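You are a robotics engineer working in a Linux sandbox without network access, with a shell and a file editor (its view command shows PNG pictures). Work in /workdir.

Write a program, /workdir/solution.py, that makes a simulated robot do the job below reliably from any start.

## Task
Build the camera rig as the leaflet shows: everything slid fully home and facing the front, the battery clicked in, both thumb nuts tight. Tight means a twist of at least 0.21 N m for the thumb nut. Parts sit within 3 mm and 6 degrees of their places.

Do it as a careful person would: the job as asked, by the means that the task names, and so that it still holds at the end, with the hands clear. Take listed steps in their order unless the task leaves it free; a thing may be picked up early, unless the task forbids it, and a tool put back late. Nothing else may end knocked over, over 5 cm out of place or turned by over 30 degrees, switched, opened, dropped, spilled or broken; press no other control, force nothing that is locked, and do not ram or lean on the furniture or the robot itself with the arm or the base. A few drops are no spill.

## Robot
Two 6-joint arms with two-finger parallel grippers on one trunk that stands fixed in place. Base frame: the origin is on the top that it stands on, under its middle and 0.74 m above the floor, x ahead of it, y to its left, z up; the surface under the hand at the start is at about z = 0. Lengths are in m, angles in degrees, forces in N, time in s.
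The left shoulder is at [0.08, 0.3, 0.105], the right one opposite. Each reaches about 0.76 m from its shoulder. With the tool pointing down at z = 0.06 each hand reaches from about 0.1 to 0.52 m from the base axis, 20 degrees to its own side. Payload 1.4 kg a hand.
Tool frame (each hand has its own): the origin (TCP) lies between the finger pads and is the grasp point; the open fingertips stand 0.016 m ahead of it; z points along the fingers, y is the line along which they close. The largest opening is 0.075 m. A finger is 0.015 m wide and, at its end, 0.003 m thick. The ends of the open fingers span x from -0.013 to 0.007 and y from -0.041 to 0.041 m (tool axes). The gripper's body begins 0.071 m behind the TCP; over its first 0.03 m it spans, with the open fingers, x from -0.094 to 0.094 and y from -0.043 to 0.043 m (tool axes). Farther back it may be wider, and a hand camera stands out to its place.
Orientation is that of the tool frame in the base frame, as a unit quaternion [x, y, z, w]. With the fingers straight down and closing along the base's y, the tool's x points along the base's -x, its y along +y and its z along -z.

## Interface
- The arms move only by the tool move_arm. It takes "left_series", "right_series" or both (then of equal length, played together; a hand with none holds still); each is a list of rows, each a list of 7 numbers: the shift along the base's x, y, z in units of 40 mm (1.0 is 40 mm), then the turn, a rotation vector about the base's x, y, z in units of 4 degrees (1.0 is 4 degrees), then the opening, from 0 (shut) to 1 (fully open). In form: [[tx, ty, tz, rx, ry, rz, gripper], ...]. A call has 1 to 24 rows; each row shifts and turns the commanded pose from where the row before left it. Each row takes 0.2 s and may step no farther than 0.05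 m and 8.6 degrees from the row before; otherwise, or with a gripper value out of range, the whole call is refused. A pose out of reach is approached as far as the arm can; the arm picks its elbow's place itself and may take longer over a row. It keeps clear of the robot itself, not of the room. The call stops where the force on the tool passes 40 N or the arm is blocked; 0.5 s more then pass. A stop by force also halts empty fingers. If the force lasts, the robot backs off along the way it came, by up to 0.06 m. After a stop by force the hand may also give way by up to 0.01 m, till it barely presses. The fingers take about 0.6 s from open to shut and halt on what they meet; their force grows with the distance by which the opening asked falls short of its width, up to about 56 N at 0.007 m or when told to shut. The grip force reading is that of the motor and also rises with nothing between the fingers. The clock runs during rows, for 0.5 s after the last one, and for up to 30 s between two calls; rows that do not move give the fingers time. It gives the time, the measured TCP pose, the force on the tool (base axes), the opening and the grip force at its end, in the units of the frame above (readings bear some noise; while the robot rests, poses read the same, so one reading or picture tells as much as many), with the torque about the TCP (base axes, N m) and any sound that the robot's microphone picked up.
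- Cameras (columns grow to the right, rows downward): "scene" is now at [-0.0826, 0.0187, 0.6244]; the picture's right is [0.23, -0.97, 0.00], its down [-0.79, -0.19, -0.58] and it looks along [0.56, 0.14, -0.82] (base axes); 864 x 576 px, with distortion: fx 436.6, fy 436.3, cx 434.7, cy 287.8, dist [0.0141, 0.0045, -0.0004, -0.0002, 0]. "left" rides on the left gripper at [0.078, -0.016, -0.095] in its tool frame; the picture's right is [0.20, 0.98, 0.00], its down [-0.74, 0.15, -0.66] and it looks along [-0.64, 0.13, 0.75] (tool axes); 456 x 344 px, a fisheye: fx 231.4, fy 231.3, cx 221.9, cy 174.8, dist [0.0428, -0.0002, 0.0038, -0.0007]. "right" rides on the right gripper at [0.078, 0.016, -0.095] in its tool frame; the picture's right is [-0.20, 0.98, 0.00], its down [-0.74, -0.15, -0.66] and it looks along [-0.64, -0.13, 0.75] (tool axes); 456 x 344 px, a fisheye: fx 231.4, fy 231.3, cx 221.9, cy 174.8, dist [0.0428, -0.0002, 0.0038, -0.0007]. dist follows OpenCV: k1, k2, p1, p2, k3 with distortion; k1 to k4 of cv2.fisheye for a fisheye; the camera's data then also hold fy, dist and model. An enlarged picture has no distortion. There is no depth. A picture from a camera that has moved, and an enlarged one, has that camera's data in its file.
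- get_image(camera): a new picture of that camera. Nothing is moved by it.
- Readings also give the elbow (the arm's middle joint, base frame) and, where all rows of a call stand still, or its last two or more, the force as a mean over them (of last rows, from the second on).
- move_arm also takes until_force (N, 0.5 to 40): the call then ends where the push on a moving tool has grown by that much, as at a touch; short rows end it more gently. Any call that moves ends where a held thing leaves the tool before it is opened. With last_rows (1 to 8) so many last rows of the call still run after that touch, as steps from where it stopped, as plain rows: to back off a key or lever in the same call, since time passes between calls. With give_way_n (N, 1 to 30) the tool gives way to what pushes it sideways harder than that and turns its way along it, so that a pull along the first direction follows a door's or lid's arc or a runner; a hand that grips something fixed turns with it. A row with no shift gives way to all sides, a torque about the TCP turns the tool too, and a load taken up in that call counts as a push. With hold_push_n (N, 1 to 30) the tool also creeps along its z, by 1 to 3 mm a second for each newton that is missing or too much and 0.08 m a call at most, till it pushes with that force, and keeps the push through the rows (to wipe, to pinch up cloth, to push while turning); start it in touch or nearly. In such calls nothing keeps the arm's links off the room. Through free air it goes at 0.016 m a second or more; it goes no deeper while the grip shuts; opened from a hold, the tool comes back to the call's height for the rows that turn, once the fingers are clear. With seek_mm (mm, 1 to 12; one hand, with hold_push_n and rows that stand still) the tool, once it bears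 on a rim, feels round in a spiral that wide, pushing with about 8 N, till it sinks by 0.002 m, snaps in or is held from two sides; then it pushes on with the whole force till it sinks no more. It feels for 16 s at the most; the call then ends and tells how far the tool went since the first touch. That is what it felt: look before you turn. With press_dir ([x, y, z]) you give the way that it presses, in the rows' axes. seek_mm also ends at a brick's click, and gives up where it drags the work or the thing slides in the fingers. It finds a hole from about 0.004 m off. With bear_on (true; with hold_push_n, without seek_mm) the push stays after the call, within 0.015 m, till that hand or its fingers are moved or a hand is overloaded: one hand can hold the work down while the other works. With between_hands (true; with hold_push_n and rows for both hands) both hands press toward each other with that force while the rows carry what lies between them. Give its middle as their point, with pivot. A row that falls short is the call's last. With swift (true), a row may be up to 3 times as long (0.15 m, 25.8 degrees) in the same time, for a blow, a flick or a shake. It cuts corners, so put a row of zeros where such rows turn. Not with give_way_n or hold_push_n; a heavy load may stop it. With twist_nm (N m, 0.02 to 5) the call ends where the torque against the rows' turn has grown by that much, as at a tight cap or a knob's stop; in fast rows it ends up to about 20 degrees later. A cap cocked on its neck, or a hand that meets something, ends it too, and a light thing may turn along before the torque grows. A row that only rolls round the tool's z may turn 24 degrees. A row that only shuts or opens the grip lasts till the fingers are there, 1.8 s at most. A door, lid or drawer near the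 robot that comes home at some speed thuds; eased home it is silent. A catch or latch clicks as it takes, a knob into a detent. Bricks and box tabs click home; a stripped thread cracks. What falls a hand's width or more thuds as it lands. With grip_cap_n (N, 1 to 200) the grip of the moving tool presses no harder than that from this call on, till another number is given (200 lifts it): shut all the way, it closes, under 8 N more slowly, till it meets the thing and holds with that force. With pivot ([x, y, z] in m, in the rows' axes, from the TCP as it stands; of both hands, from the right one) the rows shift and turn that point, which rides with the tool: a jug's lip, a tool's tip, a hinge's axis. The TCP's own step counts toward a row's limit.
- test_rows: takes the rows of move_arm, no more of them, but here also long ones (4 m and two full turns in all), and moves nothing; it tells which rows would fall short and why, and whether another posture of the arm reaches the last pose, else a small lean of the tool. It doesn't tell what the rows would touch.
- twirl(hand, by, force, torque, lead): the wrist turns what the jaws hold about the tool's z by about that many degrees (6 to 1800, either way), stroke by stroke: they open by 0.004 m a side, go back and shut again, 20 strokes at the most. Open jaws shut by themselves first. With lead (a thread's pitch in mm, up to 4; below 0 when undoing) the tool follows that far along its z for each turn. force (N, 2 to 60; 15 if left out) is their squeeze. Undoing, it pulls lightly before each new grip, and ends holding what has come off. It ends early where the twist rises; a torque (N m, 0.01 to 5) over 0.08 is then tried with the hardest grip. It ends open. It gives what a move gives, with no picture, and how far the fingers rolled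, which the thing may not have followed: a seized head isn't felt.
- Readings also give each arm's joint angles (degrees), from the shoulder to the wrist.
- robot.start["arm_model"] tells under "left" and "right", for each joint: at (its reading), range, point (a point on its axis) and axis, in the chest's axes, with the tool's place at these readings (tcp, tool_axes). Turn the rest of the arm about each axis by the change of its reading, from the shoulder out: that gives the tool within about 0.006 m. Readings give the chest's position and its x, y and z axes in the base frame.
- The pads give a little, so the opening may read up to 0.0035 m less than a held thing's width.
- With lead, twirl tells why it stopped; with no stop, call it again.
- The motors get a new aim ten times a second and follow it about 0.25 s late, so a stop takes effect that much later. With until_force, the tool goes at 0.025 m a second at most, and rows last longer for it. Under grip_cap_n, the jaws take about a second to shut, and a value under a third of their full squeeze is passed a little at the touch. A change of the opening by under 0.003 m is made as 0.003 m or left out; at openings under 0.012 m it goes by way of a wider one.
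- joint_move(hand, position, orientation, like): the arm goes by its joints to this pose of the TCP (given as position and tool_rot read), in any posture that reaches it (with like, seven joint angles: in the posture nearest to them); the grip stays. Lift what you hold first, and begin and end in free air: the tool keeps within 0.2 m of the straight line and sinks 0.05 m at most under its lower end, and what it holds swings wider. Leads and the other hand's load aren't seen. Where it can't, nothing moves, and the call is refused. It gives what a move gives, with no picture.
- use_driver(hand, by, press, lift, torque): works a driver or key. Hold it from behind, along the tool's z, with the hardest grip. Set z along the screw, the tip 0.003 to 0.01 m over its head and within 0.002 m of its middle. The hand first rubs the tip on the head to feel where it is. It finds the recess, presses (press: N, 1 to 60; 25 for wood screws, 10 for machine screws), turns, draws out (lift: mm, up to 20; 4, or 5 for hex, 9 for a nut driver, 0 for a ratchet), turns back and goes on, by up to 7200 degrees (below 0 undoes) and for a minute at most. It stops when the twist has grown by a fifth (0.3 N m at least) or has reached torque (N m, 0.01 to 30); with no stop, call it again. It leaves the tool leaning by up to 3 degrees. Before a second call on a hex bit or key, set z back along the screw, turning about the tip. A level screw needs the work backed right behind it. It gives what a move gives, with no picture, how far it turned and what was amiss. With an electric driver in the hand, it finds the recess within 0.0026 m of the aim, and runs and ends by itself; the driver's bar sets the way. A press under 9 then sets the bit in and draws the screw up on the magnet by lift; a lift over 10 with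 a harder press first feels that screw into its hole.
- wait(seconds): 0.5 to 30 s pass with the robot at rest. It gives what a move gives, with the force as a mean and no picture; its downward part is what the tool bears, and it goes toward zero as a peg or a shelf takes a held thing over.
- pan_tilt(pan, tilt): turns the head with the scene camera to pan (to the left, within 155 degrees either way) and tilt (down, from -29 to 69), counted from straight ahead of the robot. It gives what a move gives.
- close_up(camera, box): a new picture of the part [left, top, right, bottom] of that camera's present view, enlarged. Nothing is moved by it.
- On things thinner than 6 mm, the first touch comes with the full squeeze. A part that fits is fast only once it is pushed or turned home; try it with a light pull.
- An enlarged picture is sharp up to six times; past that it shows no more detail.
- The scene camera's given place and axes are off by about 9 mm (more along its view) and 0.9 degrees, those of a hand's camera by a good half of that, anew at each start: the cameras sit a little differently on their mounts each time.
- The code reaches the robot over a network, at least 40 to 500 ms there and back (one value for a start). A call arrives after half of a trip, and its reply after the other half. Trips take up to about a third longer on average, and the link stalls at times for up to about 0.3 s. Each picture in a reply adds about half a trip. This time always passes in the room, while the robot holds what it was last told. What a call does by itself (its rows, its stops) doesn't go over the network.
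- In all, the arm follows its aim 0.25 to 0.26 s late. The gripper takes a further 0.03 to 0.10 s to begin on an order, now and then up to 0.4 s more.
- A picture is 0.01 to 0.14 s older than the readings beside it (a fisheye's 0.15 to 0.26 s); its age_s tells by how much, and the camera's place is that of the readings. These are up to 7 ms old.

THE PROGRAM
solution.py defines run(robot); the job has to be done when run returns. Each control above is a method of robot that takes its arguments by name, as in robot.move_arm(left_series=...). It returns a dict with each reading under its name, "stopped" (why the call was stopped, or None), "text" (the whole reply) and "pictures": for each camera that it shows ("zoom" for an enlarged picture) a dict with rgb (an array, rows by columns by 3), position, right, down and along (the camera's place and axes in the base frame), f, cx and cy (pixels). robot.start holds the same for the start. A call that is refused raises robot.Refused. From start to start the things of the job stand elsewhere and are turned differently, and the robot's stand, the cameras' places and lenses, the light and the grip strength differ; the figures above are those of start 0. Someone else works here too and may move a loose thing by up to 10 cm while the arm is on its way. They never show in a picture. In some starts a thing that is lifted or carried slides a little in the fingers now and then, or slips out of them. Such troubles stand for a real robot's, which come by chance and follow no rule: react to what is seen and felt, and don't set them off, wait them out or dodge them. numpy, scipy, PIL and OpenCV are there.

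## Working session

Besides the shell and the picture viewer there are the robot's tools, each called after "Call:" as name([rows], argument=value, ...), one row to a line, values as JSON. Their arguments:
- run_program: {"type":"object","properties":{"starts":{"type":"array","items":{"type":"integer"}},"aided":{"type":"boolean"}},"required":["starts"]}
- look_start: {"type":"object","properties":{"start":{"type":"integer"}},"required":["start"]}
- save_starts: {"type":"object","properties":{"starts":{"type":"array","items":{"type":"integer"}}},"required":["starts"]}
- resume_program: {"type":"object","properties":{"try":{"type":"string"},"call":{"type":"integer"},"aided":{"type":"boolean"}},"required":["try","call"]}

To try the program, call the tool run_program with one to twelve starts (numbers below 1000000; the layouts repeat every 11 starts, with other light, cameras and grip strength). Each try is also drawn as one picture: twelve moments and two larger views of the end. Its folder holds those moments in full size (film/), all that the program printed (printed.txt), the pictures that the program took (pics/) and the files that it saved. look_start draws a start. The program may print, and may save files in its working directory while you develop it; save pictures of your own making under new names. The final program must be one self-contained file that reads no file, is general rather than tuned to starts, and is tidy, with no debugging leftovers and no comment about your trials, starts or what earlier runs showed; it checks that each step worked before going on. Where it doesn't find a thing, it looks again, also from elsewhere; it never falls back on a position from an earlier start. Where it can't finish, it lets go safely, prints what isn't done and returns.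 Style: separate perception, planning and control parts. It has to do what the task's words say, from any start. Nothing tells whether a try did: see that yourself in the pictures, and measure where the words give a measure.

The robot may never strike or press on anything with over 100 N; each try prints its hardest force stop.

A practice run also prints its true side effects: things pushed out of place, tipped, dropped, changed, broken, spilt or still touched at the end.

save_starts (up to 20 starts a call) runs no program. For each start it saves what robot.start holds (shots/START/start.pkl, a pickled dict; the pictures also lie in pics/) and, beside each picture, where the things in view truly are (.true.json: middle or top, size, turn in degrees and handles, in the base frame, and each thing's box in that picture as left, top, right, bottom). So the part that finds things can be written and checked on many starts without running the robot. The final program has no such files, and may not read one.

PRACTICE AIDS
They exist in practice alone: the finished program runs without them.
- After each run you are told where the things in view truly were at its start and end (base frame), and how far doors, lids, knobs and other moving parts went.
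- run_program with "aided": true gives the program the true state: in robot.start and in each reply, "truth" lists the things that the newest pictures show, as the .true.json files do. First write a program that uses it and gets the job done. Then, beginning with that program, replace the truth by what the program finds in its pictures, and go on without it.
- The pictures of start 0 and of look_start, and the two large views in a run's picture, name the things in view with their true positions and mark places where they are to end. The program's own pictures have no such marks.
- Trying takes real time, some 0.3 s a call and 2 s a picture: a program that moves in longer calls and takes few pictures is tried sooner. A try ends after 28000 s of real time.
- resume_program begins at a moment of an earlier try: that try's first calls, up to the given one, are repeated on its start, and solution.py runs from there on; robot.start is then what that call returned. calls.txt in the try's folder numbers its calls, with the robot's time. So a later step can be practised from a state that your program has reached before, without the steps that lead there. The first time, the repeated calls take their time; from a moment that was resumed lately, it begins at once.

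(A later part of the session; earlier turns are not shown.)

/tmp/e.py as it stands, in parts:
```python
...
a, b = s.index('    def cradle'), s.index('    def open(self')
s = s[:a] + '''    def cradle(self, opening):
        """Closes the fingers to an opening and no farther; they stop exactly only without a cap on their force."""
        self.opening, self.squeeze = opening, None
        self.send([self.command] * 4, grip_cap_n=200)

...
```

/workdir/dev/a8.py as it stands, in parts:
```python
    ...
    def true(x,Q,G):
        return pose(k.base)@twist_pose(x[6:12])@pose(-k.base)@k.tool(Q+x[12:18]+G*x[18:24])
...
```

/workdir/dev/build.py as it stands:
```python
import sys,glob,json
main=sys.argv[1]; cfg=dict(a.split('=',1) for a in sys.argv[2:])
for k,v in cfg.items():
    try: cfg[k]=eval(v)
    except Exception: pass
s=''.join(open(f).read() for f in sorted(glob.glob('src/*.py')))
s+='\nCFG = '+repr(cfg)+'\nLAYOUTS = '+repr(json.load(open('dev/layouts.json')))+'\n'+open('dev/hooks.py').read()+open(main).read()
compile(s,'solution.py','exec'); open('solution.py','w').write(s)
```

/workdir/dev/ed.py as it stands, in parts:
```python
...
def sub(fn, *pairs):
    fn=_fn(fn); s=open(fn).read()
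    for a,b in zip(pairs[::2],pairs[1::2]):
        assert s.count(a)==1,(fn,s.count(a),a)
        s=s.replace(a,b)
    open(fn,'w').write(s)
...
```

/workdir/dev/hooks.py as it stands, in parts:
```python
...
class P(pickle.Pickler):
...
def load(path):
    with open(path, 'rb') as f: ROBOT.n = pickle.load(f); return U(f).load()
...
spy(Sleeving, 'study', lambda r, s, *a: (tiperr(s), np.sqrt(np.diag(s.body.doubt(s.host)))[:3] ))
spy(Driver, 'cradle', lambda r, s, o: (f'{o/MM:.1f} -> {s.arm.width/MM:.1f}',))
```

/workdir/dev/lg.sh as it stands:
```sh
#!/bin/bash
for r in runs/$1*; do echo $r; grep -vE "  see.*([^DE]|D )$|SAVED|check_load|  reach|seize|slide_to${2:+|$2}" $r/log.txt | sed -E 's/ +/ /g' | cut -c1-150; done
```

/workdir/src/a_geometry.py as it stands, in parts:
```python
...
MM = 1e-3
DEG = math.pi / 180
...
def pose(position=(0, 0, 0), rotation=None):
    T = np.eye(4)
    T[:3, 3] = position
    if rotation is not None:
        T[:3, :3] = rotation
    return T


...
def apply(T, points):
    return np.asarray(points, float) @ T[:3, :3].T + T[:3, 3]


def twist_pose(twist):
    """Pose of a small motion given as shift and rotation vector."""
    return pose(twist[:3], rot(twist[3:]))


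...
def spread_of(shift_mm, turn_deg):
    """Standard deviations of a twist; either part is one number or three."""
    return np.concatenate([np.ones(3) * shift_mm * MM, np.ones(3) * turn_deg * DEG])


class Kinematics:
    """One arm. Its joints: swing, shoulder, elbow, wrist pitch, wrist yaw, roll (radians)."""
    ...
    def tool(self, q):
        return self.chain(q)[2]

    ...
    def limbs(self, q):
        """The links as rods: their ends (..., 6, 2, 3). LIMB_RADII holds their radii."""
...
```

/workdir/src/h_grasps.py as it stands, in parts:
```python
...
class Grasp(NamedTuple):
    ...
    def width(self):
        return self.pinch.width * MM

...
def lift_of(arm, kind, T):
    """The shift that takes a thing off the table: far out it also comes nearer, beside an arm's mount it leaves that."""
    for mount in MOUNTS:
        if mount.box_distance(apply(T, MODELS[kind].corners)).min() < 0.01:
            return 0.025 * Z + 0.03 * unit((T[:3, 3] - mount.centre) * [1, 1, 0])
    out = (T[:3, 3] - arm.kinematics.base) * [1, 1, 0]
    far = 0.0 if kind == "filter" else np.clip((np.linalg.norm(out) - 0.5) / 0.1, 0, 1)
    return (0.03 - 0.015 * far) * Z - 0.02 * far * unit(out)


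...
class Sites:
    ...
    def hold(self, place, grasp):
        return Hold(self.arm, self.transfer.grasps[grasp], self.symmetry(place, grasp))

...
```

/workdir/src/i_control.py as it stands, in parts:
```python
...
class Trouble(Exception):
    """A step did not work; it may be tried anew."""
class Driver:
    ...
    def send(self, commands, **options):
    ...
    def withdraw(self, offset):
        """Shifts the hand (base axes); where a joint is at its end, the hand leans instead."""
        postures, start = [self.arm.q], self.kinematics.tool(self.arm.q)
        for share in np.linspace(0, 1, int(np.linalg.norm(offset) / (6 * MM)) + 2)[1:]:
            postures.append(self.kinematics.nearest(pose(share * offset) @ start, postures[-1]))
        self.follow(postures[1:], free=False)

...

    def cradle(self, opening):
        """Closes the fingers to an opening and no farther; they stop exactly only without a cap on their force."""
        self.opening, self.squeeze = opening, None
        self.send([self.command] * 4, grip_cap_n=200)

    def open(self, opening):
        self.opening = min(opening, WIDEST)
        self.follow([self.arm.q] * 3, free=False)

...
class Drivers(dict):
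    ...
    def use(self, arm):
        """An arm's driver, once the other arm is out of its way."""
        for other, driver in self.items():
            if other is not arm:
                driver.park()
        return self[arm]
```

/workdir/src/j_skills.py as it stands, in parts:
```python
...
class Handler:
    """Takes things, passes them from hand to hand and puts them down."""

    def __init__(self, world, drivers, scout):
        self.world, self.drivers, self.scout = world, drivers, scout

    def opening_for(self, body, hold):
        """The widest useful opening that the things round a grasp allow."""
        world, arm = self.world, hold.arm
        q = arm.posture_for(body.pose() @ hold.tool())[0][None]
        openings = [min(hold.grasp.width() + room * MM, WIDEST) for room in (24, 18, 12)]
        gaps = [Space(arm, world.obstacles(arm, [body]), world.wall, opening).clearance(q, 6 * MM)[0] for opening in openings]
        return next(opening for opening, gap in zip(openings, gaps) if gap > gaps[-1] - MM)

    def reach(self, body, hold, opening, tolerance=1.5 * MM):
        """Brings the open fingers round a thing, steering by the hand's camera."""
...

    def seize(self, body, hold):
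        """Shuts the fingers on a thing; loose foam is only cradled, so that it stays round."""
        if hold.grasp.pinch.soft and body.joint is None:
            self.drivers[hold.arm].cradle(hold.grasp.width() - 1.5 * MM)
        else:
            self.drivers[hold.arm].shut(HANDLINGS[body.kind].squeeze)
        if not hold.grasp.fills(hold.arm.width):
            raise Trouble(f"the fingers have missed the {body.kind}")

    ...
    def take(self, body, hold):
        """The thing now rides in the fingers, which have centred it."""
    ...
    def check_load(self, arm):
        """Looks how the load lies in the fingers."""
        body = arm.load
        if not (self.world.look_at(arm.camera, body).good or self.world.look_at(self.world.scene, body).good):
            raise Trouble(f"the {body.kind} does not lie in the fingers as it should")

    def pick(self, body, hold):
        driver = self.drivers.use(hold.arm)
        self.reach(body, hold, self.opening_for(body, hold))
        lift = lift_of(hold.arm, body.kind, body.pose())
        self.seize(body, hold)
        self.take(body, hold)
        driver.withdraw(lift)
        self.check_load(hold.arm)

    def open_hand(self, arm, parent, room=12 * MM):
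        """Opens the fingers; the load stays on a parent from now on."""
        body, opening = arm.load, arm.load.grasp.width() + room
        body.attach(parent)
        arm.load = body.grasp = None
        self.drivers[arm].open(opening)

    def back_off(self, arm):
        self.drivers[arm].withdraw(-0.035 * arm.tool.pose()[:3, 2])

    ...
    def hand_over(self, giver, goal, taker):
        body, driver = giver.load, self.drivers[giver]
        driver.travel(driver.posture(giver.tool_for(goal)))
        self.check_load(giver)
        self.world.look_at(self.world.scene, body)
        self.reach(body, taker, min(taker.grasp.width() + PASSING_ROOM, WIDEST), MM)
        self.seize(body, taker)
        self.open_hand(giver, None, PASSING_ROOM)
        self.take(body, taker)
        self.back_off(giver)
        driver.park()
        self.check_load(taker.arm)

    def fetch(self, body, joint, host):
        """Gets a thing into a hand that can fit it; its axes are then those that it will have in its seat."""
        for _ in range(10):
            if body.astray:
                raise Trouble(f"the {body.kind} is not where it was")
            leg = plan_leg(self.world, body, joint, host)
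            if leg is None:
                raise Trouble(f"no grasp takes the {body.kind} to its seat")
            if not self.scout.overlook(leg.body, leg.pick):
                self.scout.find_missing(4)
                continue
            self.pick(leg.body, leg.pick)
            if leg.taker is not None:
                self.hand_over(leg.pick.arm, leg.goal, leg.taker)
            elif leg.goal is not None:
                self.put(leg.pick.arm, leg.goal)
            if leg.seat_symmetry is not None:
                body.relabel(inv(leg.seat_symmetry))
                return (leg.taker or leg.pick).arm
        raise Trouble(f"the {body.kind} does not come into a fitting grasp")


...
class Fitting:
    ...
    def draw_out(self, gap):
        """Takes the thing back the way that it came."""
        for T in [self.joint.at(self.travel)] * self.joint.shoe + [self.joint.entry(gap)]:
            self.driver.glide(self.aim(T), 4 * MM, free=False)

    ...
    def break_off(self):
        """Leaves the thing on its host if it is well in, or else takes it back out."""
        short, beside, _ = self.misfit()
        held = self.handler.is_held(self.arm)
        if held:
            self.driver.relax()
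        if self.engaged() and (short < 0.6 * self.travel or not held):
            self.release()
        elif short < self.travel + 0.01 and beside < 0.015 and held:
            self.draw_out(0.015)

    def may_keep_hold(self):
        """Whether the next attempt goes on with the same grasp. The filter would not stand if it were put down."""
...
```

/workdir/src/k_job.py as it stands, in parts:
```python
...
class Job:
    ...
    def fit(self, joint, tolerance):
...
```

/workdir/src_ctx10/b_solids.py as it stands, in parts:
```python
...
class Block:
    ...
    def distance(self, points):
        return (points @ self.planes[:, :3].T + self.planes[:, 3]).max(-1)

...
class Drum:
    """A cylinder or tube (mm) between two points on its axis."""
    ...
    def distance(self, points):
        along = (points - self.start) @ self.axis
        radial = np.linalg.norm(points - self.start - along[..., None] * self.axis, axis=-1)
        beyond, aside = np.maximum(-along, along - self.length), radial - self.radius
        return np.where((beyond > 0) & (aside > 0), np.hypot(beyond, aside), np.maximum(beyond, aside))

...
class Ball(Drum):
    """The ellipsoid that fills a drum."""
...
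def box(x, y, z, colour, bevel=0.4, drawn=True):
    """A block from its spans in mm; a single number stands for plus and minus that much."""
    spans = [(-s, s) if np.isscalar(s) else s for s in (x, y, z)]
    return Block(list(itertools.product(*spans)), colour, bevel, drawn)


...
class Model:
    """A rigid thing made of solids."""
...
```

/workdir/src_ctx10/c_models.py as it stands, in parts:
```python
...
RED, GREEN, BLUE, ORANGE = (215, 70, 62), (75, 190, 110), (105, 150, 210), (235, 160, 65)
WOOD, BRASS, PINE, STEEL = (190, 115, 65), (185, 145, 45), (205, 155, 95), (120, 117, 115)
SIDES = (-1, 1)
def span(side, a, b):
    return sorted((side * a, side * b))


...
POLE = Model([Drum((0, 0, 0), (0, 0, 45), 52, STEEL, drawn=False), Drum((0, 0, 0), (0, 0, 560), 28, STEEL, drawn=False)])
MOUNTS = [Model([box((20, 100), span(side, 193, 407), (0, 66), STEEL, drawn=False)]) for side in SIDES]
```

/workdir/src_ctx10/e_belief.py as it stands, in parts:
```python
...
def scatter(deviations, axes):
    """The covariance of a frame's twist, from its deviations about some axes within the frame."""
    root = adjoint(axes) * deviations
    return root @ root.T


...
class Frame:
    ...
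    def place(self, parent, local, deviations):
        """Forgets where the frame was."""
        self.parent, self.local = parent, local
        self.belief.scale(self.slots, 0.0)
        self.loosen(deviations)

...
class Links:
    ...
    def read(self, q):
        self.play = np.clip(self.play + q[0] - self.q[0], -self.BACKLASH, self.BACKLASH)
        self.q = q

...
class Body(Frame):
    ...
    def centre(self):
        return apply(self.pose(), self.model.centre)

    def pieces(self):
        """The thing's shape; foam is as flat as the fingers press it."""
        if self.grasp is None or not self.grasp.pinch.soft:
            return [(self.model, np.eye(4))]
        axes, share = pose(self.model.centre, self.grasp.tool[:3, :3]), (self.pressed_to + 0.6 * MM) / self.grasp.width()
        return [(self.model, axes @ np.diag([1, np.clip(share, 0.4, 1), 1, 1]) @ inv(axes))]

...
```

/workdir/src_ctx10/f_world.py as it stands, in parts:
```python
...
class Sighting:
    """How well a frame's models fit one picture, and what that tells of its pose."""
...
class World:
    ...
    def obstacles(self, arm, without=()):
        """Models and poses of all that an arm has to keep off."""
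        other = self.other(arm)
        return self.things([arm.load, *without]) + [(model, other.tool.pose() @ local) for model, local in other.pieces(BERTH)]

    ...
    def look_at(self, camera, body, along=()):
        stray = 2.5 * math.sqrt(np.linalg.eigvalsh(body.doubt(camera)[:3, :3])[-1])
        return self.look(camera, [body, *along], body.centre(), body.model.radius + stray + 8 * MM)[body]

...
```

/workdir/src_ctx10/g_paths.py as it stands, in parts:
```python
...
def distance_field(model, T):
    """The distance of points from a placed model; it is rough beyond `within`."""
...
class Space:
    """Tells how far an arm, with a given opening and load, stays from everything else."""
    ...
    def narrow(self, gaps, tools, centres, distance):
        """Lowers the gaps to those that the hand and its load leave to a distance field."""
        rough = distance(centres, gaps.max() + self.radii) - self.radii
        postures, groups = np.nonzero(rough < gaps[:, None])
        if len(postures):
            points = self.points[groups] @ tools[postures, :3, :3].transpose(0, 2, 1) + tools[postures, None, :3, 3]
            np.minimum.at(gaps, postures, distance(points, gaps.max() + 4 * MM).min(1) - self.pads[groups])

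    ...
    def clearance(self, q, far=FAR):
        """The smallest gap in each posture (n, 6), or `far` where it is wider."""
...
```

```bash
cd /workdir; python3 - <<'E'
import json,glob
for f in sorted(glob.glob('shots/*/pics/*scene*.true.json'))[:40]:
    d=json.load(open(f)); d=d['things'] if isinstance(d,dict) else d
    for t in d:
        if 'wind' in t['name']: print(f.split('/')[1],{k:v for k,v in t.items() if k not in('box','name')})
E
grep -n -A4 '"windshield"\|windshield=' src/c_models.py | head -20; cat dev/c1.py
```

```text
0 {'centre': [0.115, 0.043, 0.015], 'size': [0.03, 0.052, 0.03], 'yaw': 119.0, 'tilt': 0, 'foot_top_z': [0.0, 0.031]}
1 {'centre': [0.257, -0.21, 0.015], 'size': [0.03, 0.052, 0.03], 'yaw': -166.0, 'tilt': 0, 'foot_top_z': [0.0, 0.031]}
10 {'centre': [0.151, 0.074, 0.015], 'size': [0.03, 0.052, 0.03], 'yaw': 152.0, 'tilt': 0, 'foot_top_z': [0.0, 0.031]}
2 {'centre': [0.205, -0.097, 0.015], 'size': [0.03, 0.052, 0.03], 'yaw': -175.0, 'tilt': 0, 'foot_top_z': [0.0, 0.031]}
3 {'centre': [0.135, -0.009, 0.015], 'size': [0.03, 0.052, 0.03], 'yaw': 165.0, 'tilt': 0, 'foot_top_z': [0.0, 0.031]}
4 {'centre': [0.198, 0.001, 0.015], 'size': [0.03, 0.052, 0.03], 'yaw': 136.0, 'tilt': 0, 'foot_top_z': [0.0, 0.031]}
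5 {'centre': [0.483, -0.107, 0.015], 'size': [0.03, 0.052, 0.03], 'yaw': 158.0, 'tilt': 0, 'foot_top_z': [0.0, 0.031]}
6 {'centre': [0.105, 0.153, 0.015], 'size': [0.03, 0.052, 0.03], 'yaw': -17.0, 'tilt': 0, 'foot_top_z': [0.0, 0.031]}
7 {'centre': [0.21, 0.102, 0.015], 'size': [0.03, 0.052, 0.03], 'yaw': -19.0, 'tilt': 0, 'foot_top_z': [0.0, 0.031]}
8 {'centre': [0.359, -0.436, 0.015], 'size': [0.03, 0.052, 0.03], 'yaw': 124.0, 'tilt': 0, 'foot_top_z': [0.0, 0.031]}
9 {'centre': [0.208, 0.216, 0.015], 'size': [0.03, 0.052, 0.03], 'yaw': -60.0, 'tilt': 0, 'foot_top_z': [0.0, 0.031]}
82:        windshield=[Drum((0, -15, 15.5), (0, 24.5, 15.5), 15.5, BLUE, bore=9.3, bevel=0),
83-                    Drum((0, 0, 15.5), (0, 26, 15.5), 14.1, BLUE, bore=10.1, bevel=0), Ball((0, -26, 15.5), (0, -4, 15.5), 15.5, BLUE),
84-                    Drum((0, -26.05, 15.5), (0, -25, 15.5), 1, (10, 15, 25), bevel=0)],
85-        filter=[box(25, 2.1, (0, 44), ORANGE), box(13, 2.1, (44, 58), ORANGE, 0.7)],
86-        battery=[box(17, 8, (0, 28.6), DARK, 0.7), box(17, 8, (28.6, 43), GREEN, 1.2)],
import sys; sys.path.insert(0,'/workdir/dev')
exec(open('dev/env.py').read())
import pickle, json
CFG={}; LAYOUTS=json.load(open('dev/layouts.json'))
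os.chdir('/tmp'); exec(open('/workdir/dev/hooks.py').read()); os.chdir('/workdir')
class Dummy: start=None; Refused=Exception
ROBOT=Counted(Dummy())
CFG['draw']=0
def pic_of(d): return dict(d['pic'],rgb=cv2.imdecode(d['pic']['jpg'],1))
def offline(run):
    S,D=pickle.load(open(f'runs/{run}/data.pkl','rb')); r=Dummy(); r.start=S; return Counted(r),D
def set_arms(w,d):
    for a,q,p in zip(w.arms,d['q'],d['play']):
        a.tool.fade(stride(a.q,q)); a.links.read(q); a.links.play=p; a.q=q
RUNS=[f'033_start{n}' for n in [110,*range(100,110),9]]
```

```bash
cd /workdir; sed -n '/^class Fit/,$p' src/d_vision.py; sed -n '/^class Edges/,/^class Fit/p' src/d_vision.py | head -70; ls runs/068_start105/dump* runs/067_start104/dump* 2>/dev/null | wc -l
```

```text
class Fit:
    """Finds the unknowns that make models lie on the edges of pictures.

    place(x) gives the cameras' poses and the bodies' poses; x has a normal prior.
    Only the wanted bodies are fitted, the others just hide them.
    """

    def __init__(self, views, models, wanted, place, covariance, start=None):
        self.views, self.models, self.wanted, self.place = views, models, list(wanted), place
        self.prior = np.linalg.inv(covariance)
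        self.x = np.zeros(len(covariance)) if start is None else np.array(start, float)
        self.covariance = covariance
        self.random = np.random.default_rng(0)
        self.support, self.length, self.score = {}, {}, 0.0

    def motions(self):
        """Poses of cameras and bodies, and their twists per unknown."""
        cameras, poses = self.place(self.x)
        frames = np.array([*cameras, *poses])
        twists = np.zeros((len(frames), 6, len(self.x)))
        back = np.linalg.inv(frames)
        for k in range(len(self.x)):
            moved = self.place(self.x + 1e-6 * np.eye(len(self.x))[k])
            change = (np.array([*moved[0], *moved[1]]) - frames) @ back / 1e-6
            twists[:, :, k] = change[:, [0, 1, 2, 2, 0, 1], [3, 3, 3, 1, 2, 0]]
        return cameras, poses, twists[:len(cameras)], twists[len(cameras):]

    def measure(self, spread, spacing):
        """Edge candidates for all model points, searched as far as the covariance `spread` lets them stray."""
        cameras, poses, camera_twists, body_twists = self.motions()
        rows = []
        for view, camera, camera_twist in zip(self.views, cameras, camera_twists):
            edges = Edges(view, camera, self.models, poses, self.wanted, spacing)
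            if not len(edges.points):
                continue
            lever = np.hstack([edges.gradient, np.cross(edges.points, edges.gradient)])
            slopes = (lever[:, None] @ (body_twists[edges.body] - camera_twist))[:, 0]
            stray = 2.5 * np.percentile(np.sqrt(((slopes @ spread) * slopes).sum(1)), 85) + 3
            level = int(np.clip(np.ceil(np.log2(stray / 22)), 0, 3))
            offsets, weights = edges.peaks(level, int(min(stray / 2 ** level, 30)) + 1, 6)
            per_metre = np.linalg.norm(edges.gradient, axis=1)
            noise = np.hypot(0.8 * 2 ** level, 0.25 * MM * per_metre)
            worth = np.minimum(edges.span / (6 * MM), 1) * np.where(edges.plain, 0.4, 1.0)
            rows.append((slopes / noise[:, None], offsets / noise[:, None], weights, worth, edges.body, edges.span))
        return [np.concatenate(column) for column in zip(*rows)] if rows else None

    def search(self, slopes, offsets, weights, worth, spread):
        """The best step within the spread, by sifting random steps."""
        pick = self.random.permutation(len(slopes))[:350]
        share = worth[pick] * worth.sum() / worth[pick].sum()
        slopes, half = slopes[pick].astype(np.float32), 80
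        grid = np.arange(-half, half + 1) / 2
        row = (np.arange(len(pick)) * len(grid) + half)[None]
        root = np.linalg.cholesky(spread + 1e-14 * np.eye(len(spread)))
        steps = self.random.normal(size=(2500, len(spread))) @ root.T * 1.1
        for width, stride in ((2.2, 0.45), (1.8, 0.3), (1.5, 0.2), (1.3, 0.12), (1.1, 0.07), (1.0, 0.04)):
            table = (weights[pick, :, None] * np.exp(-0.5 * ((grid - offsets[pick, :, None]) / width) ** 2)).max(1)
            table = (np.log(0.25 + table) * share[:, None]).astype(np.float32).ravel()
            index = np.clip(np.rint(2 * steps.astype(np.float32) @ slopes.T), -half, half).astype(np.int32)
            total = self.x + steps
            value = table[index + row].sum(1) - 0.5 * ((total @ self.prior) * total).sum(1)
            best = steps[np.argsort(-value)[:40]]
            fresh = self.random.normal(size=(800, len(spread))) @ root.T * stride * self.random.uniform(0.2, 1, (800, 1))
            mates = best[self.random.integers(0, 40, (2, 800))]
            fresh += (mates[0] - mates[1]) * self.random.uniform(0, 0.8, (800, 1))
            steps = np.vstack([best, np.tile(best, (20, 1)) + fresh])
        return best[0]

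    def settle(self, step, slopes, offsets, weights, worth, body, span):
        for width in (2.0, 1.6, 1.3, 1.1, 1.0, 1.0, 1.0):
            near = weights * np.exp(-0.5 * ((offsets - (slopes @ step)[:, None]) / width) ** 2)
            trust = near / (near.sum(1, keepdims=True) + 0.25) * worth[:, None]
            information = slopes.T @ (slopes * trust.sum(1)[:, None]) + self.prior
            step = np.linalg.solve(information, slopes.T @ (trust * offsets).sum(1) - self.prior @ self.x)
        self.x, self.covariance = self.x + step, np.linalg.inv(information)
        match = near.max(1)
        for i in self.wanted:
            mine = body == i
            self.length[i] = span[mine].sum()
            self.support[i] = (match * worth)[mine].sum() / (worth[mine].sum() + 1e-9)
        self.score = (np.log(0.25 + match) * worth).sum() / worth.sum() - math.log(0.25)

    def run(self, spread=None, searches=2, spacing=5.0):
        spread = self.covariance if spread is None else spread
        for round_ in range(searches + 2):
            found = self.measure(spread, spacing)
            if found is None:
                self.support, self.length = {i: 0.0 for i in self.wanted}, {i: 0.0 for i in self.wanted}
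                break
            step = self.search(*found[:4], spread) if round_ < searches else np.zeros(len(self.x))
            self.settle(step, *found)
            narrowed = spread / 9 + self.covariance
            spread = narrowed if round_ + 1 < searches else 2 * self.covariance
        return self
class Edges:
    """The edge points of some models that one view should show."""

    def __init__(self, view, camera, models, poses, wanted, spacing, limit=260):
        eye, to_camera = camera[:3, 3], inv(camera)
        found = [(np.zeros((0, 3)),) * 3 + (np.zeros(0, int), np.zeros(0))]
        for i in wanted:
            T = poses[i]
            sharp, points, tangents = models[i].outline(apply(np.linalg.inv(T), eye))
            sharp, points, tangents = apply(T, sharp), apply(T, points), tangents @ T[:3, :3].T
            local = apply(to_camera, points)
            pixels = view.project(local)
            length = np.linalg.norm(view.project(local + Model.STEP * tangents @ camera[:3, :3]) - pixels, axis=1)
            length *= view.shows(pixels, 4) & (local[:, 2] > 0.02)
            gap = max(spacing, length.sum() / (2 * limit))
            keep = np.flatnonzero(np.diff(np.floor(np.cumsum(np.minimum(length / gap, 1))), prepend=0) > 0)
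            found.append((sharp[keep], points[keep], tangents[keep], np.full(len(keep), i),
                          Model.STEP * np.maximum(1, gap / length[keep])))
        sharp, points, tangents, body, span = [np.concatenate(column) for column in zip(*found)]
        distance = np.linalg.norm(sharp - eye, axis=1)
        rays = unit(sharp - eye)
        across = unit(np.cross(rays, tangents))
        offset = across * (0.25 * MM / distance[:, None])
        t, normals, colours, which = [a.reshape((2, len(rays)) + a.shape[1:]) for a in
                                      trace(models, poses, eye, unit(np.vstack([rays + offset, rays - offset])))]
        slack = 0.5 * MM + 0.6 * MM / np.maximum(np.abs((normals * rays).sum(-1)), 0.06)
        step = colours[0] - colours[1]
        bend = (normals[0] * normals[1]).sum(1) < 0.9
        jump = np.minimum(t.max(0), 9) - np.minimum(t.min(0), 9) > 2 * MM + slack.max(0)
        paint = np.nan_to_num(np.abs(step).max(1), nan=1) > 0.2
        keep = ((t > distance - slack).all(0) & ((which == body) & (t < distance + slack)).any(0)
                & (bend | jump | paint))
        self.view, self.points, self.body, self.span = view, points[keep], body[keep], span[keep]
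        self.step, self.distance, across = np.nan_to_num(step[keep]), distance[keep], across[keep]
        self.plain = (~paint & ~bend)[keep]
        local = apply(to_camera, self.points)
        self.pixels = view.project(local)
        slopes = np.stack([view.project(local + 1e-5 * axis) - self.pixels for axis in camera[:3, :3]], 2) / 1e-5
        along = unit((slopes @ tangents[keep, :, None])[..., 0])
        self.normals = along[:, ::-1] * [1, -1]
        self.normals *= np.sign((self.normals * (slopes @ across[..., None])[..., 0]).sum(1))[:, None]
        self.gradient = (self.normals[:, None] @ slopes)[:, 0]

    def peaks(self, level, reach, count=5):
        """The picture's edges across each point: their offsets in pixels and how well they suit it (0 to 1)."""
        size = 2 ** level
        offsets = np.arange(-reach - 2, reach + 3) * size
        along = self.normals[:, ::-1] * [1, -1]
        pixels = (self.pixels[:, None, None] + offsets[:, None, None] * self.normals[:, None, None]
                  + (np.arange(-2, 3) * 1.3 * size)[:, None] * along[:, None, None])
        colours = self.view.sample(pixels, level)
        slope = colours[:, 2:] - colours[:, :-2]
        mean = slope.mean(2)
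        light = mean.mean(2)
        expected_light = self.step.mean(1, keepdims=True)
        expected_hue = self.step - expected_light
        wrong_way = (np.abs(expected_light) > 0.7) & (light * expected_light < 0)
        grey = np.abs(light) * np.where(wrong_way, 0.15, 1.0)
        hue = np.maximum(((mean - light[..., None]) * unit(expected_hue)[:, None]).sum(2), 0)
        coloured = np.linalg.norm(expected_hue, axis=1, keepdims=True) > 0.3
        strength = np.where(coloured, 0.8 * hue + 0.03 * grey, grey)
        skew = np.abs((colours[:, 1:-1, 3:] - colours[:, 1:-1, :2]).mean((2, 3))) * 0.5
        before, here, after = strength[:, :-2], strength[:, 1:-1], strength[:, 2:]
        weight = here ** 2 / (here ** 2 + 0.03 ** 2 + (1.5 * skew[:, 1:-1]) ** 2)
        weight *= 0.6 + 0.4 * here / (here + 0.15)
        weight *= (here > before) & (here >= after) & self.view.shows(pixels[:, 2:-2, 2], size)
        between = np.clip(0.5 * (before - after) / np.minimum(before - 2 * here + after, -1e-9), -0.5, 0.5)
        best = np.argsort(-weight, axis=1)[:, :count]
        return (np.take_along_axis(offsets[2:-2] + between * size, best, 1),
                np.take_along_axis(weight, best, 1))
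0
```

```bash
cd /workdir; sed -n 1,75p src/b_solids.py | grep -n "class \|def __init__" ; grep -n "class Ball" -A22 src/b_solids.py | head -40; cat > dev/t30.py <<'E'
exec(open('dev/c1.py').read())
def model(r,bore=9.3,b2=10.1,rr=14.1,e=24.5,nose=-4):
    c=15.5
    return Model([Drum((0,-15,c),(0,e,c),r,BLUE,bore=bore,bevel=0),Drum((0,0,c),(0,26,c),rr,BLUE,bore=b2,bevel=0),Ball((0,-26,c),(0,nose,c),r,BLUE)])
import glob
D=[]
for f in sorted(glob.glob('runs/070_start105/dump*')):
    if f[-7:-4] in ('849','850','892','846'): continue
    w,view,cam,body,jpg=load('/workdir/'+f); view.rgb=cv2.imdecode(jpg,1); D.append((w,view,cam,body))
for r in (14.6,15.0,15.25,15.5,15.8):
    m=model(r,rr=r-1.4); S=[];Zs=[]
    for w,view,cam,body in D:
        s=Sighting(w,view,cam,body,[(m,np.eye(4))],scatter(spread_of(4,2),pose(m.centre)))
        S.append(s.score); T=body.pose()@twist_pose(s.fit.x); Zs.append((apply(T,body.model.centre)-body.centre())[2]*1e3)
    print(r,np.round(np.mean(S),3),np.round(S,2),np.round(Zs,1))
E
python3 dev/t30.py
```

```text
7:class Block:
10:    def __init__(self, corners, colour, bevel=0.4, drawn=True):
41:class Drum:
44:    def __init__(self, start, end, radius, colour, bore=0.0, bevel=0.4, drawn=True):
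117:class Ball(Drum):
118-    """The ellipsoid that fills a drum."""
119-
120-    def __init__(self, start, end, radius, colour):
121-        super().__init__(start, end, radius, colour)
122-        self.middle = (self.start + self.end) / 2
123-        self.shape = np.array([self.radius * self.u, self.radius * self.v, self.length / 2 * self.axis])
124-        self.to_sphere = np.linalg.inv(self.shape)
125-
126-    def edges(self, step):
127-        return ()
128-
129-    def flanks(self, eye, step):
130-        eye = (eye - self.middle) @ self.to_sphere
131-        normals, tangents = Drum(0 * eye, eye, 1, None).ring(int(2 * math.pi * self.radius / step))
132-        points = eye / (eye @ eye) + math.sqrt(max(0.0, 1 - 1 / (eye @ eye))) * normals
133-        return self.middle + points @ self.shape, unit(tangents @ self.shape)
134-
135-    def cast(self, eye, rays):
136-        eye, rays = (eye - self.middle) @ self.to_sphere, rays @ self.to_sphere
137-        a, b = (rays * rays).sum(1), rays @ eye
138-        square = b * b - a * (eye @ eye - 1)
139-        t = (-b - np.sqrt(np.maximum(square, 0))) / a
14.6 0.913 [1.05 0.98 0.96 0.76 0.8  0.87 0.86 0.88 1.   0.93 0.96] [ 6.8 13.4  8.6  2.4  6.7 11.8  7.7 10.6  3.7  8.   7.6]
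15.0 0.989 [1.09 1.04 1.03 0.83 0.93 0.92 0.93 0.91 1.16 1.   1.04] [ 4.   8.7  4.3 10.1  4.3  6.8  4.4  6.2  2.7  3.9  3.3]
15.25 1.051 [1.15 1.08 1.09 0.94 1.   0.95 0.99 0.98 1.25 1.06 1.08] [3.  6.2 2.6 7.8 2.6 3.7 2.5 3.3 2.5 2.  1.4]
15.5 1.114 [1.23 1.16 1.12 1.08 1.06 1.03 1.05 1.06 1.2  1.13 1.13] [ 1.7  4.2  1.2  5.4  1.   1.4 -0.3  1.   0.3  0.3 -0.1]
15.8 1.121 [1.15 1.16 1.08 1.15 1.09 1.09 1.07 1.12 1.21 1.11 1.1 ] [ 1.9  2.7 -0.2  1.9 -1.5 -0.9 -2.5 -1.2 -2.2 -1.1 -1.6]
```

```bash
cd /workdir; sed -n '/^POLE\|^MOUNTS\|^PALMS\|^FINGERS/,+3p' src/c_models.py | head -40; sed -n '/^class Kinematics/,$p' src/a_geometry.py | head -60; cat > dev/t31.py <<'E'
exec(open('dev/c1.py').read())
for f in ('0873','0879'):
    w,view,cam,body,jpg=load('/workdir/runs/070_start105/dump%s.pkl'%f); a=w.arms[0]
    print((a.q/DEG).round(), a.kinematics.tool(a.q).round(3)[:3], a.kinematics.limbs(a.q).round(3).tolist())
    S=Space(a,w.obstacles(a,[body]),w.wall,0.055)
    T=a.kinematics.tool(a.q); P=apply(T,S.points.reshape(-1,3))
    print('all',S.clearance(a.q[None]),'pole',POLE.distance(P).min(),'mounts',[m.distance(P).min() for m in MOUNTS])
    L=a.kinematics.limbs(a.q)
    for i,(p,q) in enumerate(L):
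        pts=p+np.linspace(0,1,20)[:,None]*(q-p); print(i,'pole',(POLE.distance(pts).min()-Kinematics.LIMB_RADII[i]).round(3),end='; ')
    for i in (0,1):
        p,q=L[i]; s=np.clip((P-p)@(q-p)/((q-p)@(q-p)),0,1); d=np.linalg.norm(P-p-s[:,None]*(q-p),axis=1); print('own',i,(d.min()-Kinematics.LIMB_RADII[i]).round(3),P[d.argmin()].round(3))
E
python3 dev/t31.py; grep -l "robot's body" runs/*/log.txt
```

```text
FINGERS = [make_finger(side) for side in SIDES]
PALMS = {hand: make_palm(hand) for hand in HANDS}
POLE = Model([Drum((0, 0, 0), (0, 0, 45), 52, STEEL, drawn=False), Drum((0, 0, 0), (0, 0, 560), 28, STEEL, drawn=False)])
MOUNTS = [Model([box((20, 100), span(side, 193, 407), (0, 66), STEEL, drawn=False)]) for side in SIDES]
class Kinematics:
    """One arm. Its joints: swing, shoulder, elbow, wrist pitch, wrist yaw, roll (radians)."""

    UPPER = 0.264
    FORE = (0.245, 0.060)
    WRIST = 0.074
    TOOL = np.array([0.044, 0.0, 0.1663])
    SHOULDER_OUT = 0.02
    SHOULDER_HEIGHT = 0.105
    STRAIGHTEST = 17 * DEG
    STIFFNESS = np.array([80.0, 80, 80, 5, 5, 5])
    LIMB_RADII = np.array([0.05, 0.045, 0.05, 0.04, 0.04, 0.036])

    def __init__(self, hand, model):
        self.sign = -1.0 if hand == "left" else 1.0
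        self.base = np.array([model["point"][0][0], model["point"][0][1], 0.0])
        ends = [self.from_reading(end) for end in np.array(model["range"], float).T]
        self.low, self.high = np.minimum(*ends), np.maximum(*ends)
        self.low[2] = max(self.low[2], self.STRAIGHTEST)

    def from_reading(self, angles):
        a = np.asarray(angles, float)
        return DEG * np.array([self.sign * a[0], a[1], a[3], a[4], self.sign * (90 - a[5]), self.sign * a[6]])

    def measure(self, angles, T):
        """Joint angles that suit both their own readings and that of the tool."""
        q, weights = self.from_reading(angles), 1 / spread_of(0.08, 0.07)
        own, slopes = self.tool(q), self.jacobian(q) * weights[:, None]
        miss = np.concatenate([T[:3, 3] - own[:3, 3], rotvec(T[:3, :3] @ own[:3, :3].T)]) * weights
        return q + np.linalg.solve(slopes.T @ slopes + np.eye(6) / (0.04 * DEG) ** 2, slopes.T @ miss)

    def chain(self, q):
        """Joint points (..., 6, 3), joint axes (..., 6, 3) and tool pose (..., 4, 4)."""
        q = np.asarray(q, float)
        c, s = np.cos(q[..., 0]), np.sin(q[..., 0])
        out = np.stack([c, s, 0 * c], -1)
        side = np.stack([-s, c, 0 * c], -1)
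        up = np.zeros_like(out) + Z

        def pitched(angle):
            return np.sin(angle)[..., None] * out + np.cos(angle)[..., None] * up

        def mix(angle, a, b):
            return np.cos(angle)[..., None] * a + np.sin(angle)[..., None] * b

        fore = q[..., 1] + q[..., 2]
        hand = fore + q[..., 3]
        base = np.zeros_like(out) + self.base
        shoulder = base + self.SHOULDER_OUT * out + self.SHOULDER_HEIGHT * up
        elbow = shoulder + self.UPPER * pitched(q[..., 1])
        wrist = elbow + self.FORE[0] * pitched(fore) + self.FORE[1] * pitched(fore - math.pi / 2)
        ahead, over = pitched(hand), pitched(hand - math.pi / 2)
        centre = wrist + self.WRIST * ahead
        z = mix(q[..., 4], ahead, side)
        across = mix(q[..., 4], side, -ahead)
        x, y = mix(q[..., 5], -over, across), mix(q[..., 5], across, over)
        T = np.zeros(q.shape[:-1] + (4, 4))
        T[..., :3, 0], T[..., :3, 1], T[..., :3, 2] = x, y, z
        T[..., :3, 3] = centre + self.TOOL[0] * x + self.TOOL[2] * z
        T[..., 3, 3] = 1
[-83.  19. 106.  84.  -0.  32.] [[ 0.44  0.9  -0.07  0.11]
 [ 0.8  -0.35  0.48  0.11]
 [ 0.41 -0.26 -0.87  0.07]] [[[0.06, 0.3, 0.0], [0.063, 0.28, 0.105]], [[0.063, 0.28, 0.105], [0.073, 0.196, 0.355]], [[0.073, 0.196, 0.355], [0.078, 0.162, 0.404]], [[0.078, 0.162, 0.404], [0.103, -0.038, 0.265]], [[0.103, -0.038, 0.265], [0.105, -0.054, 0.172]], [[0.105, -0.054, 0.172], [0.099, -0.002, 0.201]]]
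all [0.01] pole 0.0034033730427410376 mounts [np.float64(0.1744468289771593), np.float64(0.05571377178853946)]
0 pole 0.192; 1 pole 0.136; 2 pole 0.102; 3 pole 0.03; 4 pole 0.042; 5 pole 0.035; own 0 0.098 [0.08 0.14 0.07]
own 1 0.058 [0.13 0.15 0.22]
[-83.  19. 106.  85.  -0.  32.] [[ 0.44  0.9  -0.06  0.11]
 [ 0.8  -0.36  0.48  0.11]
 [ 0.41 -0.26 -0.88  0.07]] [[[0.06, 0.3, 0.0], [0.062, 0.28, 0.105]], [[0.062, 0.28, 0.105], [0.072, 0.196, 0.355]], [[0.072, 0.196, 0.355], [0.076, 0.162, 0.404]], [[0.076, 0.162, 0.404], [0.1, -0.039, 0.266]], [[0.1, -0.039, 0.266], [0.102, -0.055, 0.172]], [[0.102, -0.055, 0.172], [0.096, -0.003, 0.201]]]
all [0.01] pole 0.0012692500740196719 mounts [np.float64(0.17308733017722552), np.float64(0.056990750861155105)]
0 pole 0.192; 1 pole 0.136; 2 pole 0.101; 3 pole 0.027; 4 pole 0.039; 5 pole 0.032; own 0 0.099 [0.08 0.14 0.07]
own 1 0.058 [0.13 0.15 0.22]
runs/023_start9/log.txt
runs/026_start9/log.txt
runs/027_start9/log.txt
runs/068_start105/log.txt
runs/070_start105/log.txt
```

```bash
cd /workdir; cat dev/ed.py; cat dev/t4.py; cat > /tmp/e.py <<'E'
exec(open('dev/ed.py').read())
sub('c_models','''MOUNTS = [Model([box((20, 100), span(side, 193, 407), (0, 66), STEEL, drawn=False)]) for side in SIDES]
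''','''MOUNTS = [Model([box((20, 100), span(side, 193, 407), (0, 66), STEEL, drawn=False)]) for side in SIDES]
KEEP_OUT = MOUNTS + [Model([Drum((0, 0, 0), (0, 0, 50), 57, STEEL, drawn=False), Drum((0, 0, 0), (0, 0, 560), 36, STEEL, drawn=False)])]
''',
'(0, 24.5, 15.5), 15.5, BLUE','(0, 24.5, 15.5), 15.7, BLUE','(0, 26, 15.5), 14.1, BLUE','(0, 26, 15.5), 14.3, BLUE','(0, -4, 15.5), 15.5, BLUE','(0, -4, 15.5), 15.7, BLUE')
sub('g_paths','''        for mount in MOUNTS:
            self.narrow(gaps, read, read_centres, distance_field(mount, np.eye(4)))''','''        for zone in KEEP_OUT:
            self.narrow(gaps, read, read_centres, distance_field(zone, np.eye(4)))''')
sub('e_belief','(self.pressed_to + 0.6 * MM) / self.grasp.width()','(self.pressed_to + 0.6 * MM) / self.grasp.width()')
sub('i_control','''    def cradle(self, opening):
        """Closes the fingers to an opening and no farther; they stop exactly only without a cap on their force."""
        self.opening, self.squeeze = opening, None
        self.send([self.command] * 4, grip_cap_n=200)
''','''    def close_to(self, width):
        """Closes the fingers to a width and no farther. They make no small steps, so they open again for each try."""
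        asked, self.squeeze = width - 0.4 * MM, None
        for _ in range(6):
            self.opening = width + 7 * MM
            self.send([self.command] * 2, grip_cap_n=200)
            self.opening = asked
            self.send([self.command] * 3)
            if abs(self.arm.width - width) < 0.22 * MM:
                break
            asked -= np.clip(0.6 * (self.arm.width - width), -0.25 * MM, 0.25 * MM)
''')
sub('j_skills','''        self.world, self.drivers, self.scout = world, drivers, scout

''','''        self.world, self.drivers, self.scout = world, drivers, scout
        self.cradle_depth = 1.4 * MM

''','''    def seize(self, body, hold):
        """Shuts the fingers on a thing; loose foam is only cradled, so that it stays round."""
        if hold.grasp.pinch.soft and body.joint is None:
            self.drivers[hold.arm].cradle(hold.grasp.width() - 1.5 * MM)
''','''    def seize(self, body, hold, gently=False):
        """Shuts the fingers on a thing, or just so far that they cradle it."""
        if gently:
            self.drivers[hold.arm].close_to(hold.grasp.width() - self.cradle_depth)
''','''    def pick(self, body, hold):
        driver = self.drivers.use(hold.arm)
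        self.reach(body, hold, self.opening_for(body, hold))
        lift = lift_of(hold.arm, body.kind, body.pose())
        self.seize(body, hold)
        self.take(body, hold)
        driver.withdraw(lift)
        self.check_load(hold.arm)
''','''    def pick(self, body, hold, gently):
        """Lifts a thing off the table, and tells whether it has come along; a cradle that was too loose is tightened."""
        arm, driver = hold.arm, self.drivers.use(hold.arm)
        self.reach(body, hold, self.opening_for(body, hold))
        lying, lift = body.pose(), lift_of(arm, body.kind, body.pose())
        self.seize(body, hold, gently)
        self.take(body, hold)
        driver.withdraw(lift)
        if gently and not (self.world.look_at(arm.camera, body).good and body.pose()[2, 3] > lying[2, 3] + lift[2] / 2):
            self.cradle_depth += 0.4 * MM
            driver.withdraw(-0.7 * lift)
            self.open_hand(arm, None, 0.02)
            body.place(None, lying, spread_of(2, 2))
            self.back_off(arm)
            return False
        self.check_load(arm)
        return True
''','''        self.seize(body, taker)
''','''        self.seize(body, taker, taker.grasp.pinch.soft)
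''','''            self.pick(leg.body, leg.pick)
            if leg.taker''','''            if not self.pick(leg.body, leg.pick, leg.pick.grasp.pinch.soft and leg.seat_symmetry is not None):
                continue
            if leg.taker''','''            self.draw_out(0.015)
            raise Trouble(f"the {self.joint.name} does not go on")''','''            self.draw_out(0.015)
            self.handler.cradle_depth -= 0.2 * MM
            raise Trouble(f"the {self.joint.name} does not go on")''')
E
python3 /tmp/e.py; sed -i "s/^spy(Driver, 'cradle'/spy(Driver, 'close_to'/" dev/hooks.py; python3 dev/build.py dev/m10.py state=046_start105/state_filter.pkl setbacks=3 dump=windshield
```

```text
def _fn(fn): return fn if '/' in fn else f'src/{fn}.py'
def sub(fn, *pairs):
    fn=_fn(fn); s=open(fn).read()
    for a,b in zip(pairs[::2],pairs[1::2]):
        assert s.count(a)==1,(fn,s.count(a),a)
        s=s.replace(a,b)
    open(fn,'w').write(s)
def cut(fn,a,b,new):
    fn=_fn(fn); s=open(fn).read(); i=s.index(a); j=s.index(b,i) if b else len(s)
    open(fn,'w').write(s[:i]+new+s[j:])
exec(open('/workdir/dev/c1.py').read())
import time
r,D=offline(RUNS[0])
def laid(lay):
    w=World(r)
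    for t in lay:
        n = kind_of(t['name']); T = flat_pose(*t['centre'][:2], t['yaw'] * DEG, .005 if n == 'filter' else 0)
        b = next(b for b in w.missing() if b.kind == n); suppose(b, b.model, None, T @ rest(n, LYING) if t['tilt'] else T, 1.5, 1, True); b.astray=False; w.on_table.append(T[:2,3])
    return w
def build(w,n):
    for j in JOINTS[:n]:
        b=next(b for b in w.bodies if b.kind==j.kind and b.joint is None); b.place(w.the(j.host), j.at(0), np.zeros(6)); b.joint=j
    return b
if __name__=='__main__' and len(sys.argv)>1:
  for k,lay in LAYOUTS.items():
    for n in (7,8):
        w=laid(lay); b=build(w,n); j=JOINTS[n-1]; axis=w.the('stand').pose()@j.at(7*MM)
        t0=time.time(); p=plan_stroke(w,b,axis)
        if p is None: print(k,n,None); continue
        arm,g,angles=p
        T=np.array([axis@turn(Z,a)@g.tool for a in angles[[0,len(angles)//2,-1]]])
        q,room=arm.posture_for(T); rb=arm.posture_for(T@shift(z=-.03))[1]
        print(k,n,arm.hand,'r %.2f'%np.linalg.norm((axis[:3,3]-arm.kinematics.base)[:2]),'lean',round(np.arccos(-g.tool[2,2])/DEG),'arc',round(np.ptp(angles)/DEG),(q/DEG).round().astype(int).tolist(),(rb/DEG).round(),f'{time.time()-t0:.1f}s')
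```

Call:
resume_program(try="046_start105", call=835)

```text
start 105: the program crashed; ended at 1894 s after 33 calls; force stops 0; side effects: none; picture: runs/071_start105/film.png
truly, at the start (base frame, m): rig stand middle [0.407, 0.159, 0.082], turned -135.0 degrees; compact camera middle [0.553, 0.317, 0.035], turned -166.0 degrees; lens hood middle [0.528, 0.456, 0.025], turned 108.0 degrees; wooden grip middle [0.693, 0.392, 0.048], turned 50.0 degrees; wooden grip middle [0.16, -0.058, 0.048], turned 81.0 degrees; top bar middle [0.268, 0.426, 0.009], turned -127.0 degrees; camera light middle [0.09, -0.102, 0.03], turned -56.0 degrees; colour filter middle [0.243, 0.019, 0.034], turned -123.0 degrees; shotgun microphone middle [0.264, -0.097, 0.024], turned -170.0 degrees; foam windshield middle [0.105, 0.153, 0.015], turned -17.0 degrees; camera battery middle [0.422, 0.411, 0.008], turned 123.0 degrees; thumb nut middle [0.343, 0.273, 0.008], turned -114.0 degrees; thumb nut middle [0.245, 0.145, 0.008], turned -112.0 degrees; filter holder middle [0.243, 0.019, 0.011], turned -123.0 degrees; rig leaflet middle [0.575, -0.01, 0.273], turned -135.0 degrees
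truly, at the end (base frame, m): rig stand middle [0.406, 0.16, 0.082], turned -135.0 degrees; compact camera middle [0.398, 0.169, 0.075], turned -135.0 degrees; lens hood middle [0.372, 0.194, 0.079], turned -135.0 degrees; wooden grip middle [0.484, 0.231, 0.087], turned -23.0 degrees; wooden grip middle [0.335, 0.083, 0.087], turned 93.0 degrees; top bar middle [0.401, 0.165, 0.144], turned -135.0 degrees; camera light middle [0.44, 0.19, 0.177], turned -134.0 degrees; colour filter middle [0.435, 0.195, 0.195], turned -134.0 degrees; shotgun microphone middle [0.373, 0.129, 0.171], turned -135.0 degrees; foam windshield middle [0.152, -0.075, 0.015], turned 91.0 degrees; camera battery middle [0.39, 0.137, 0.104], turned 45.0 degrees; thumb nut middle [0.484, 0.231, 0.154], turned -94.0 degrees; thumb nut middle [0.335, 0.082, 0.154], turned 128.0 degrees; filter holder middle [0.244, 0.018, 0.011], turned -123.0 degrees
Traceback (most recent call last):
  File "solution.py", line 3817, in run
    else: job.run()
          ~~~~~~~^^
  File "solution.py", line 3606, in run
    self.build()
    ~~~~~~~~~~^^
  File "solution.py", line 3588, in build
    if not self.persist(lambda: self.fit(joint, 1.5 * MM), self.ATTEMPTS):
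           ~~~~~~~~~~~~^^^^^^^^^^^^^^^^^^^^^^^^^^^^^^^^^^^^^^^^^^^^^^^^^^
  File "solution.py", line 3769, in _p
    return _persist(s, act, attempts)
  File "solution.py", line 3522, in persist
    action()
    ~~~~~~^^
  File "solution.py", line 3766, in act
    try: action()
         ~~~~~~^^
  File "solution.py", line 3588, in <lambda>
    if not self.persist(lambda: self.fit(joint, 1.5 * MM), self.ATTEMPTS):
                                ~~~~~~~~^^^^^^^^^^^^^^^^^
  File "solution.py", line 3803, in _f
    _fit(s, joint, tol)
    ~~~~^^^^^^^^^^^^^^^
  File "solution.py", line 3571, in fit
    fitting.run(tolerance)
    ~~~~~~~~~~~^^^^^^^^^^^
  File "solution.py", line 3284, in run
    self.work_with(holder or self.handler.fetch(self.body, self.joint, self.host))
                             ~~~~~~~~~~~~~~~~~~^^^^^^^^^^^^^^^^^^^^^^^^^^^^^^^^^^
  File "solution.py", line 3045, in fetch
    if not self.pick(leg.body, leg.pick, leg.pick.grasp.pinch.soft and leg.seat_symmetry is not None):
           ~~~~~~~~~^^^^^^^^^^^^^^^^^^^^^^^^^^^^^^^^^^^^^^^^^^^^^^^^^^^^^^^^^^^^^^^^^^^^^^^^^^^^^^^^^
  File "solution.py", line 2957, in pick
    self.seize(body, hold, gently)
    ~~~~~~~~~~^^^^^^^^^^^^^^^^^^^^
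  File "solution.py", line 3645, in g
    r = f(*a, **k); t = after(r, *a, **k)
  File "solution.py", line 2924, in seize
    self.drivers[hold.arm].close_to(hold.grasp.width() - self.cradle_depth)
                                                         ^^^^^^^^^^^^^^^^^
AttributeError: 'Handler' object has no attribute 'cradle_depth'
```

```bash
cd /workdir; dev/lg.sh 071; grep -E "seize|check_load" runs/071*/log.txt
```

```text
runs/071_start105
835 ===== windshield cpu 1 13:12:10
835 plan_leg windshield l(0, -2, 15.5)10deg cost 5.5 put [ 0.15 -0.07]
838 overlook True
857 plan_leg windshield r(0, -2, 15.5)15deg cost 2.7 seat
863 overlook True
868 CRASH Traceback (most recent call last):
 File "solution.py", line 3766, in act
 try: action()
 ~~~~~~^^
 File "solution.py", line 3588, in <lambda>
 if not self.persist(lambda: self.fit(joint, 1.5 * MM), self.ATTEMPTS):
 ~~~~~~~~^^^^^^^^^^^^^^^^^
 File "solution.py", line 3803, in _f
 _fit(s, joint, tol)
 ~~~~^^^^^^^^^^^^^^^
 File "solution.py", line 3571, in fit
 fitting.run(tolerance)
 ~~~~~~~~~~~^^^^^^^^^^^
 File "solution.py", line 3284, in run
 self.work_with(holder or self.handler.fetch(self.body, self.joint, self.host))
 ~~~~~~~~~~~~~~~~~~^^^^^^^^^^^^^^^^^^^^^^^^^^^^^^^^^^
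 File "solution.py", line 3045, in fetch
 if not self.pick(leg.body, leg.pick, leg.pick.grasp.pinch.soft and leg.seat_symmetry is not None):
 ~~~~~~~~~^^^^^^^^^^^^^^^^^^^^^^^^^^^^^^^^^^^^^^^^^^^^^^^^^^^^^^^^^^^^^^^^^^^^^^^^^^^^^^^^^
 File "solution.py", line 2957, in pick
 ~~~~~~~~~~^^^^^^^^^^^^^^^^^^^^
 File "solution.py", line 3645, in g
 r = f(*a, **k); t = after(r, *a, **k)
 self.drivers[hold.arm].close_to(hold.grasp.width() - self.cradle_depth)
 ^^^^^^^^^^^^^^^^^
AttributeError: 'Handler' object has no attribute 'cradle_depth'

844   seize 20.7/31 19.5
846   check_load [-1.0 0.1 2.1 -0.0 0.6 -0.6]
849   check_load [-1.4 0.3 2.7 0.1 0.6 -0.8]
    self.seize(body, hold, gently)
  File "solution.py", line 2924, in seize
```

```bash
cd /workdir; cat > /tmp/e.py <<'E'
exec(open('dev/ed.py').read())
sub('j_skills','''        self.cradle_depth = 1.4 * MM
''','','''    """Takes things, passes them from hand to hand and puts them down."""
''','''    """Takes things, passes them from hand to hand and puts them down."""

    cradle_depth = 1.4 * MM
''')
E
python3 /tmp/e.py; python3 dev/build.py dev/m10.py state=046_start105/state_filter.pkl setbacks=3 dump=windshield
```

```text
(no output)
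```

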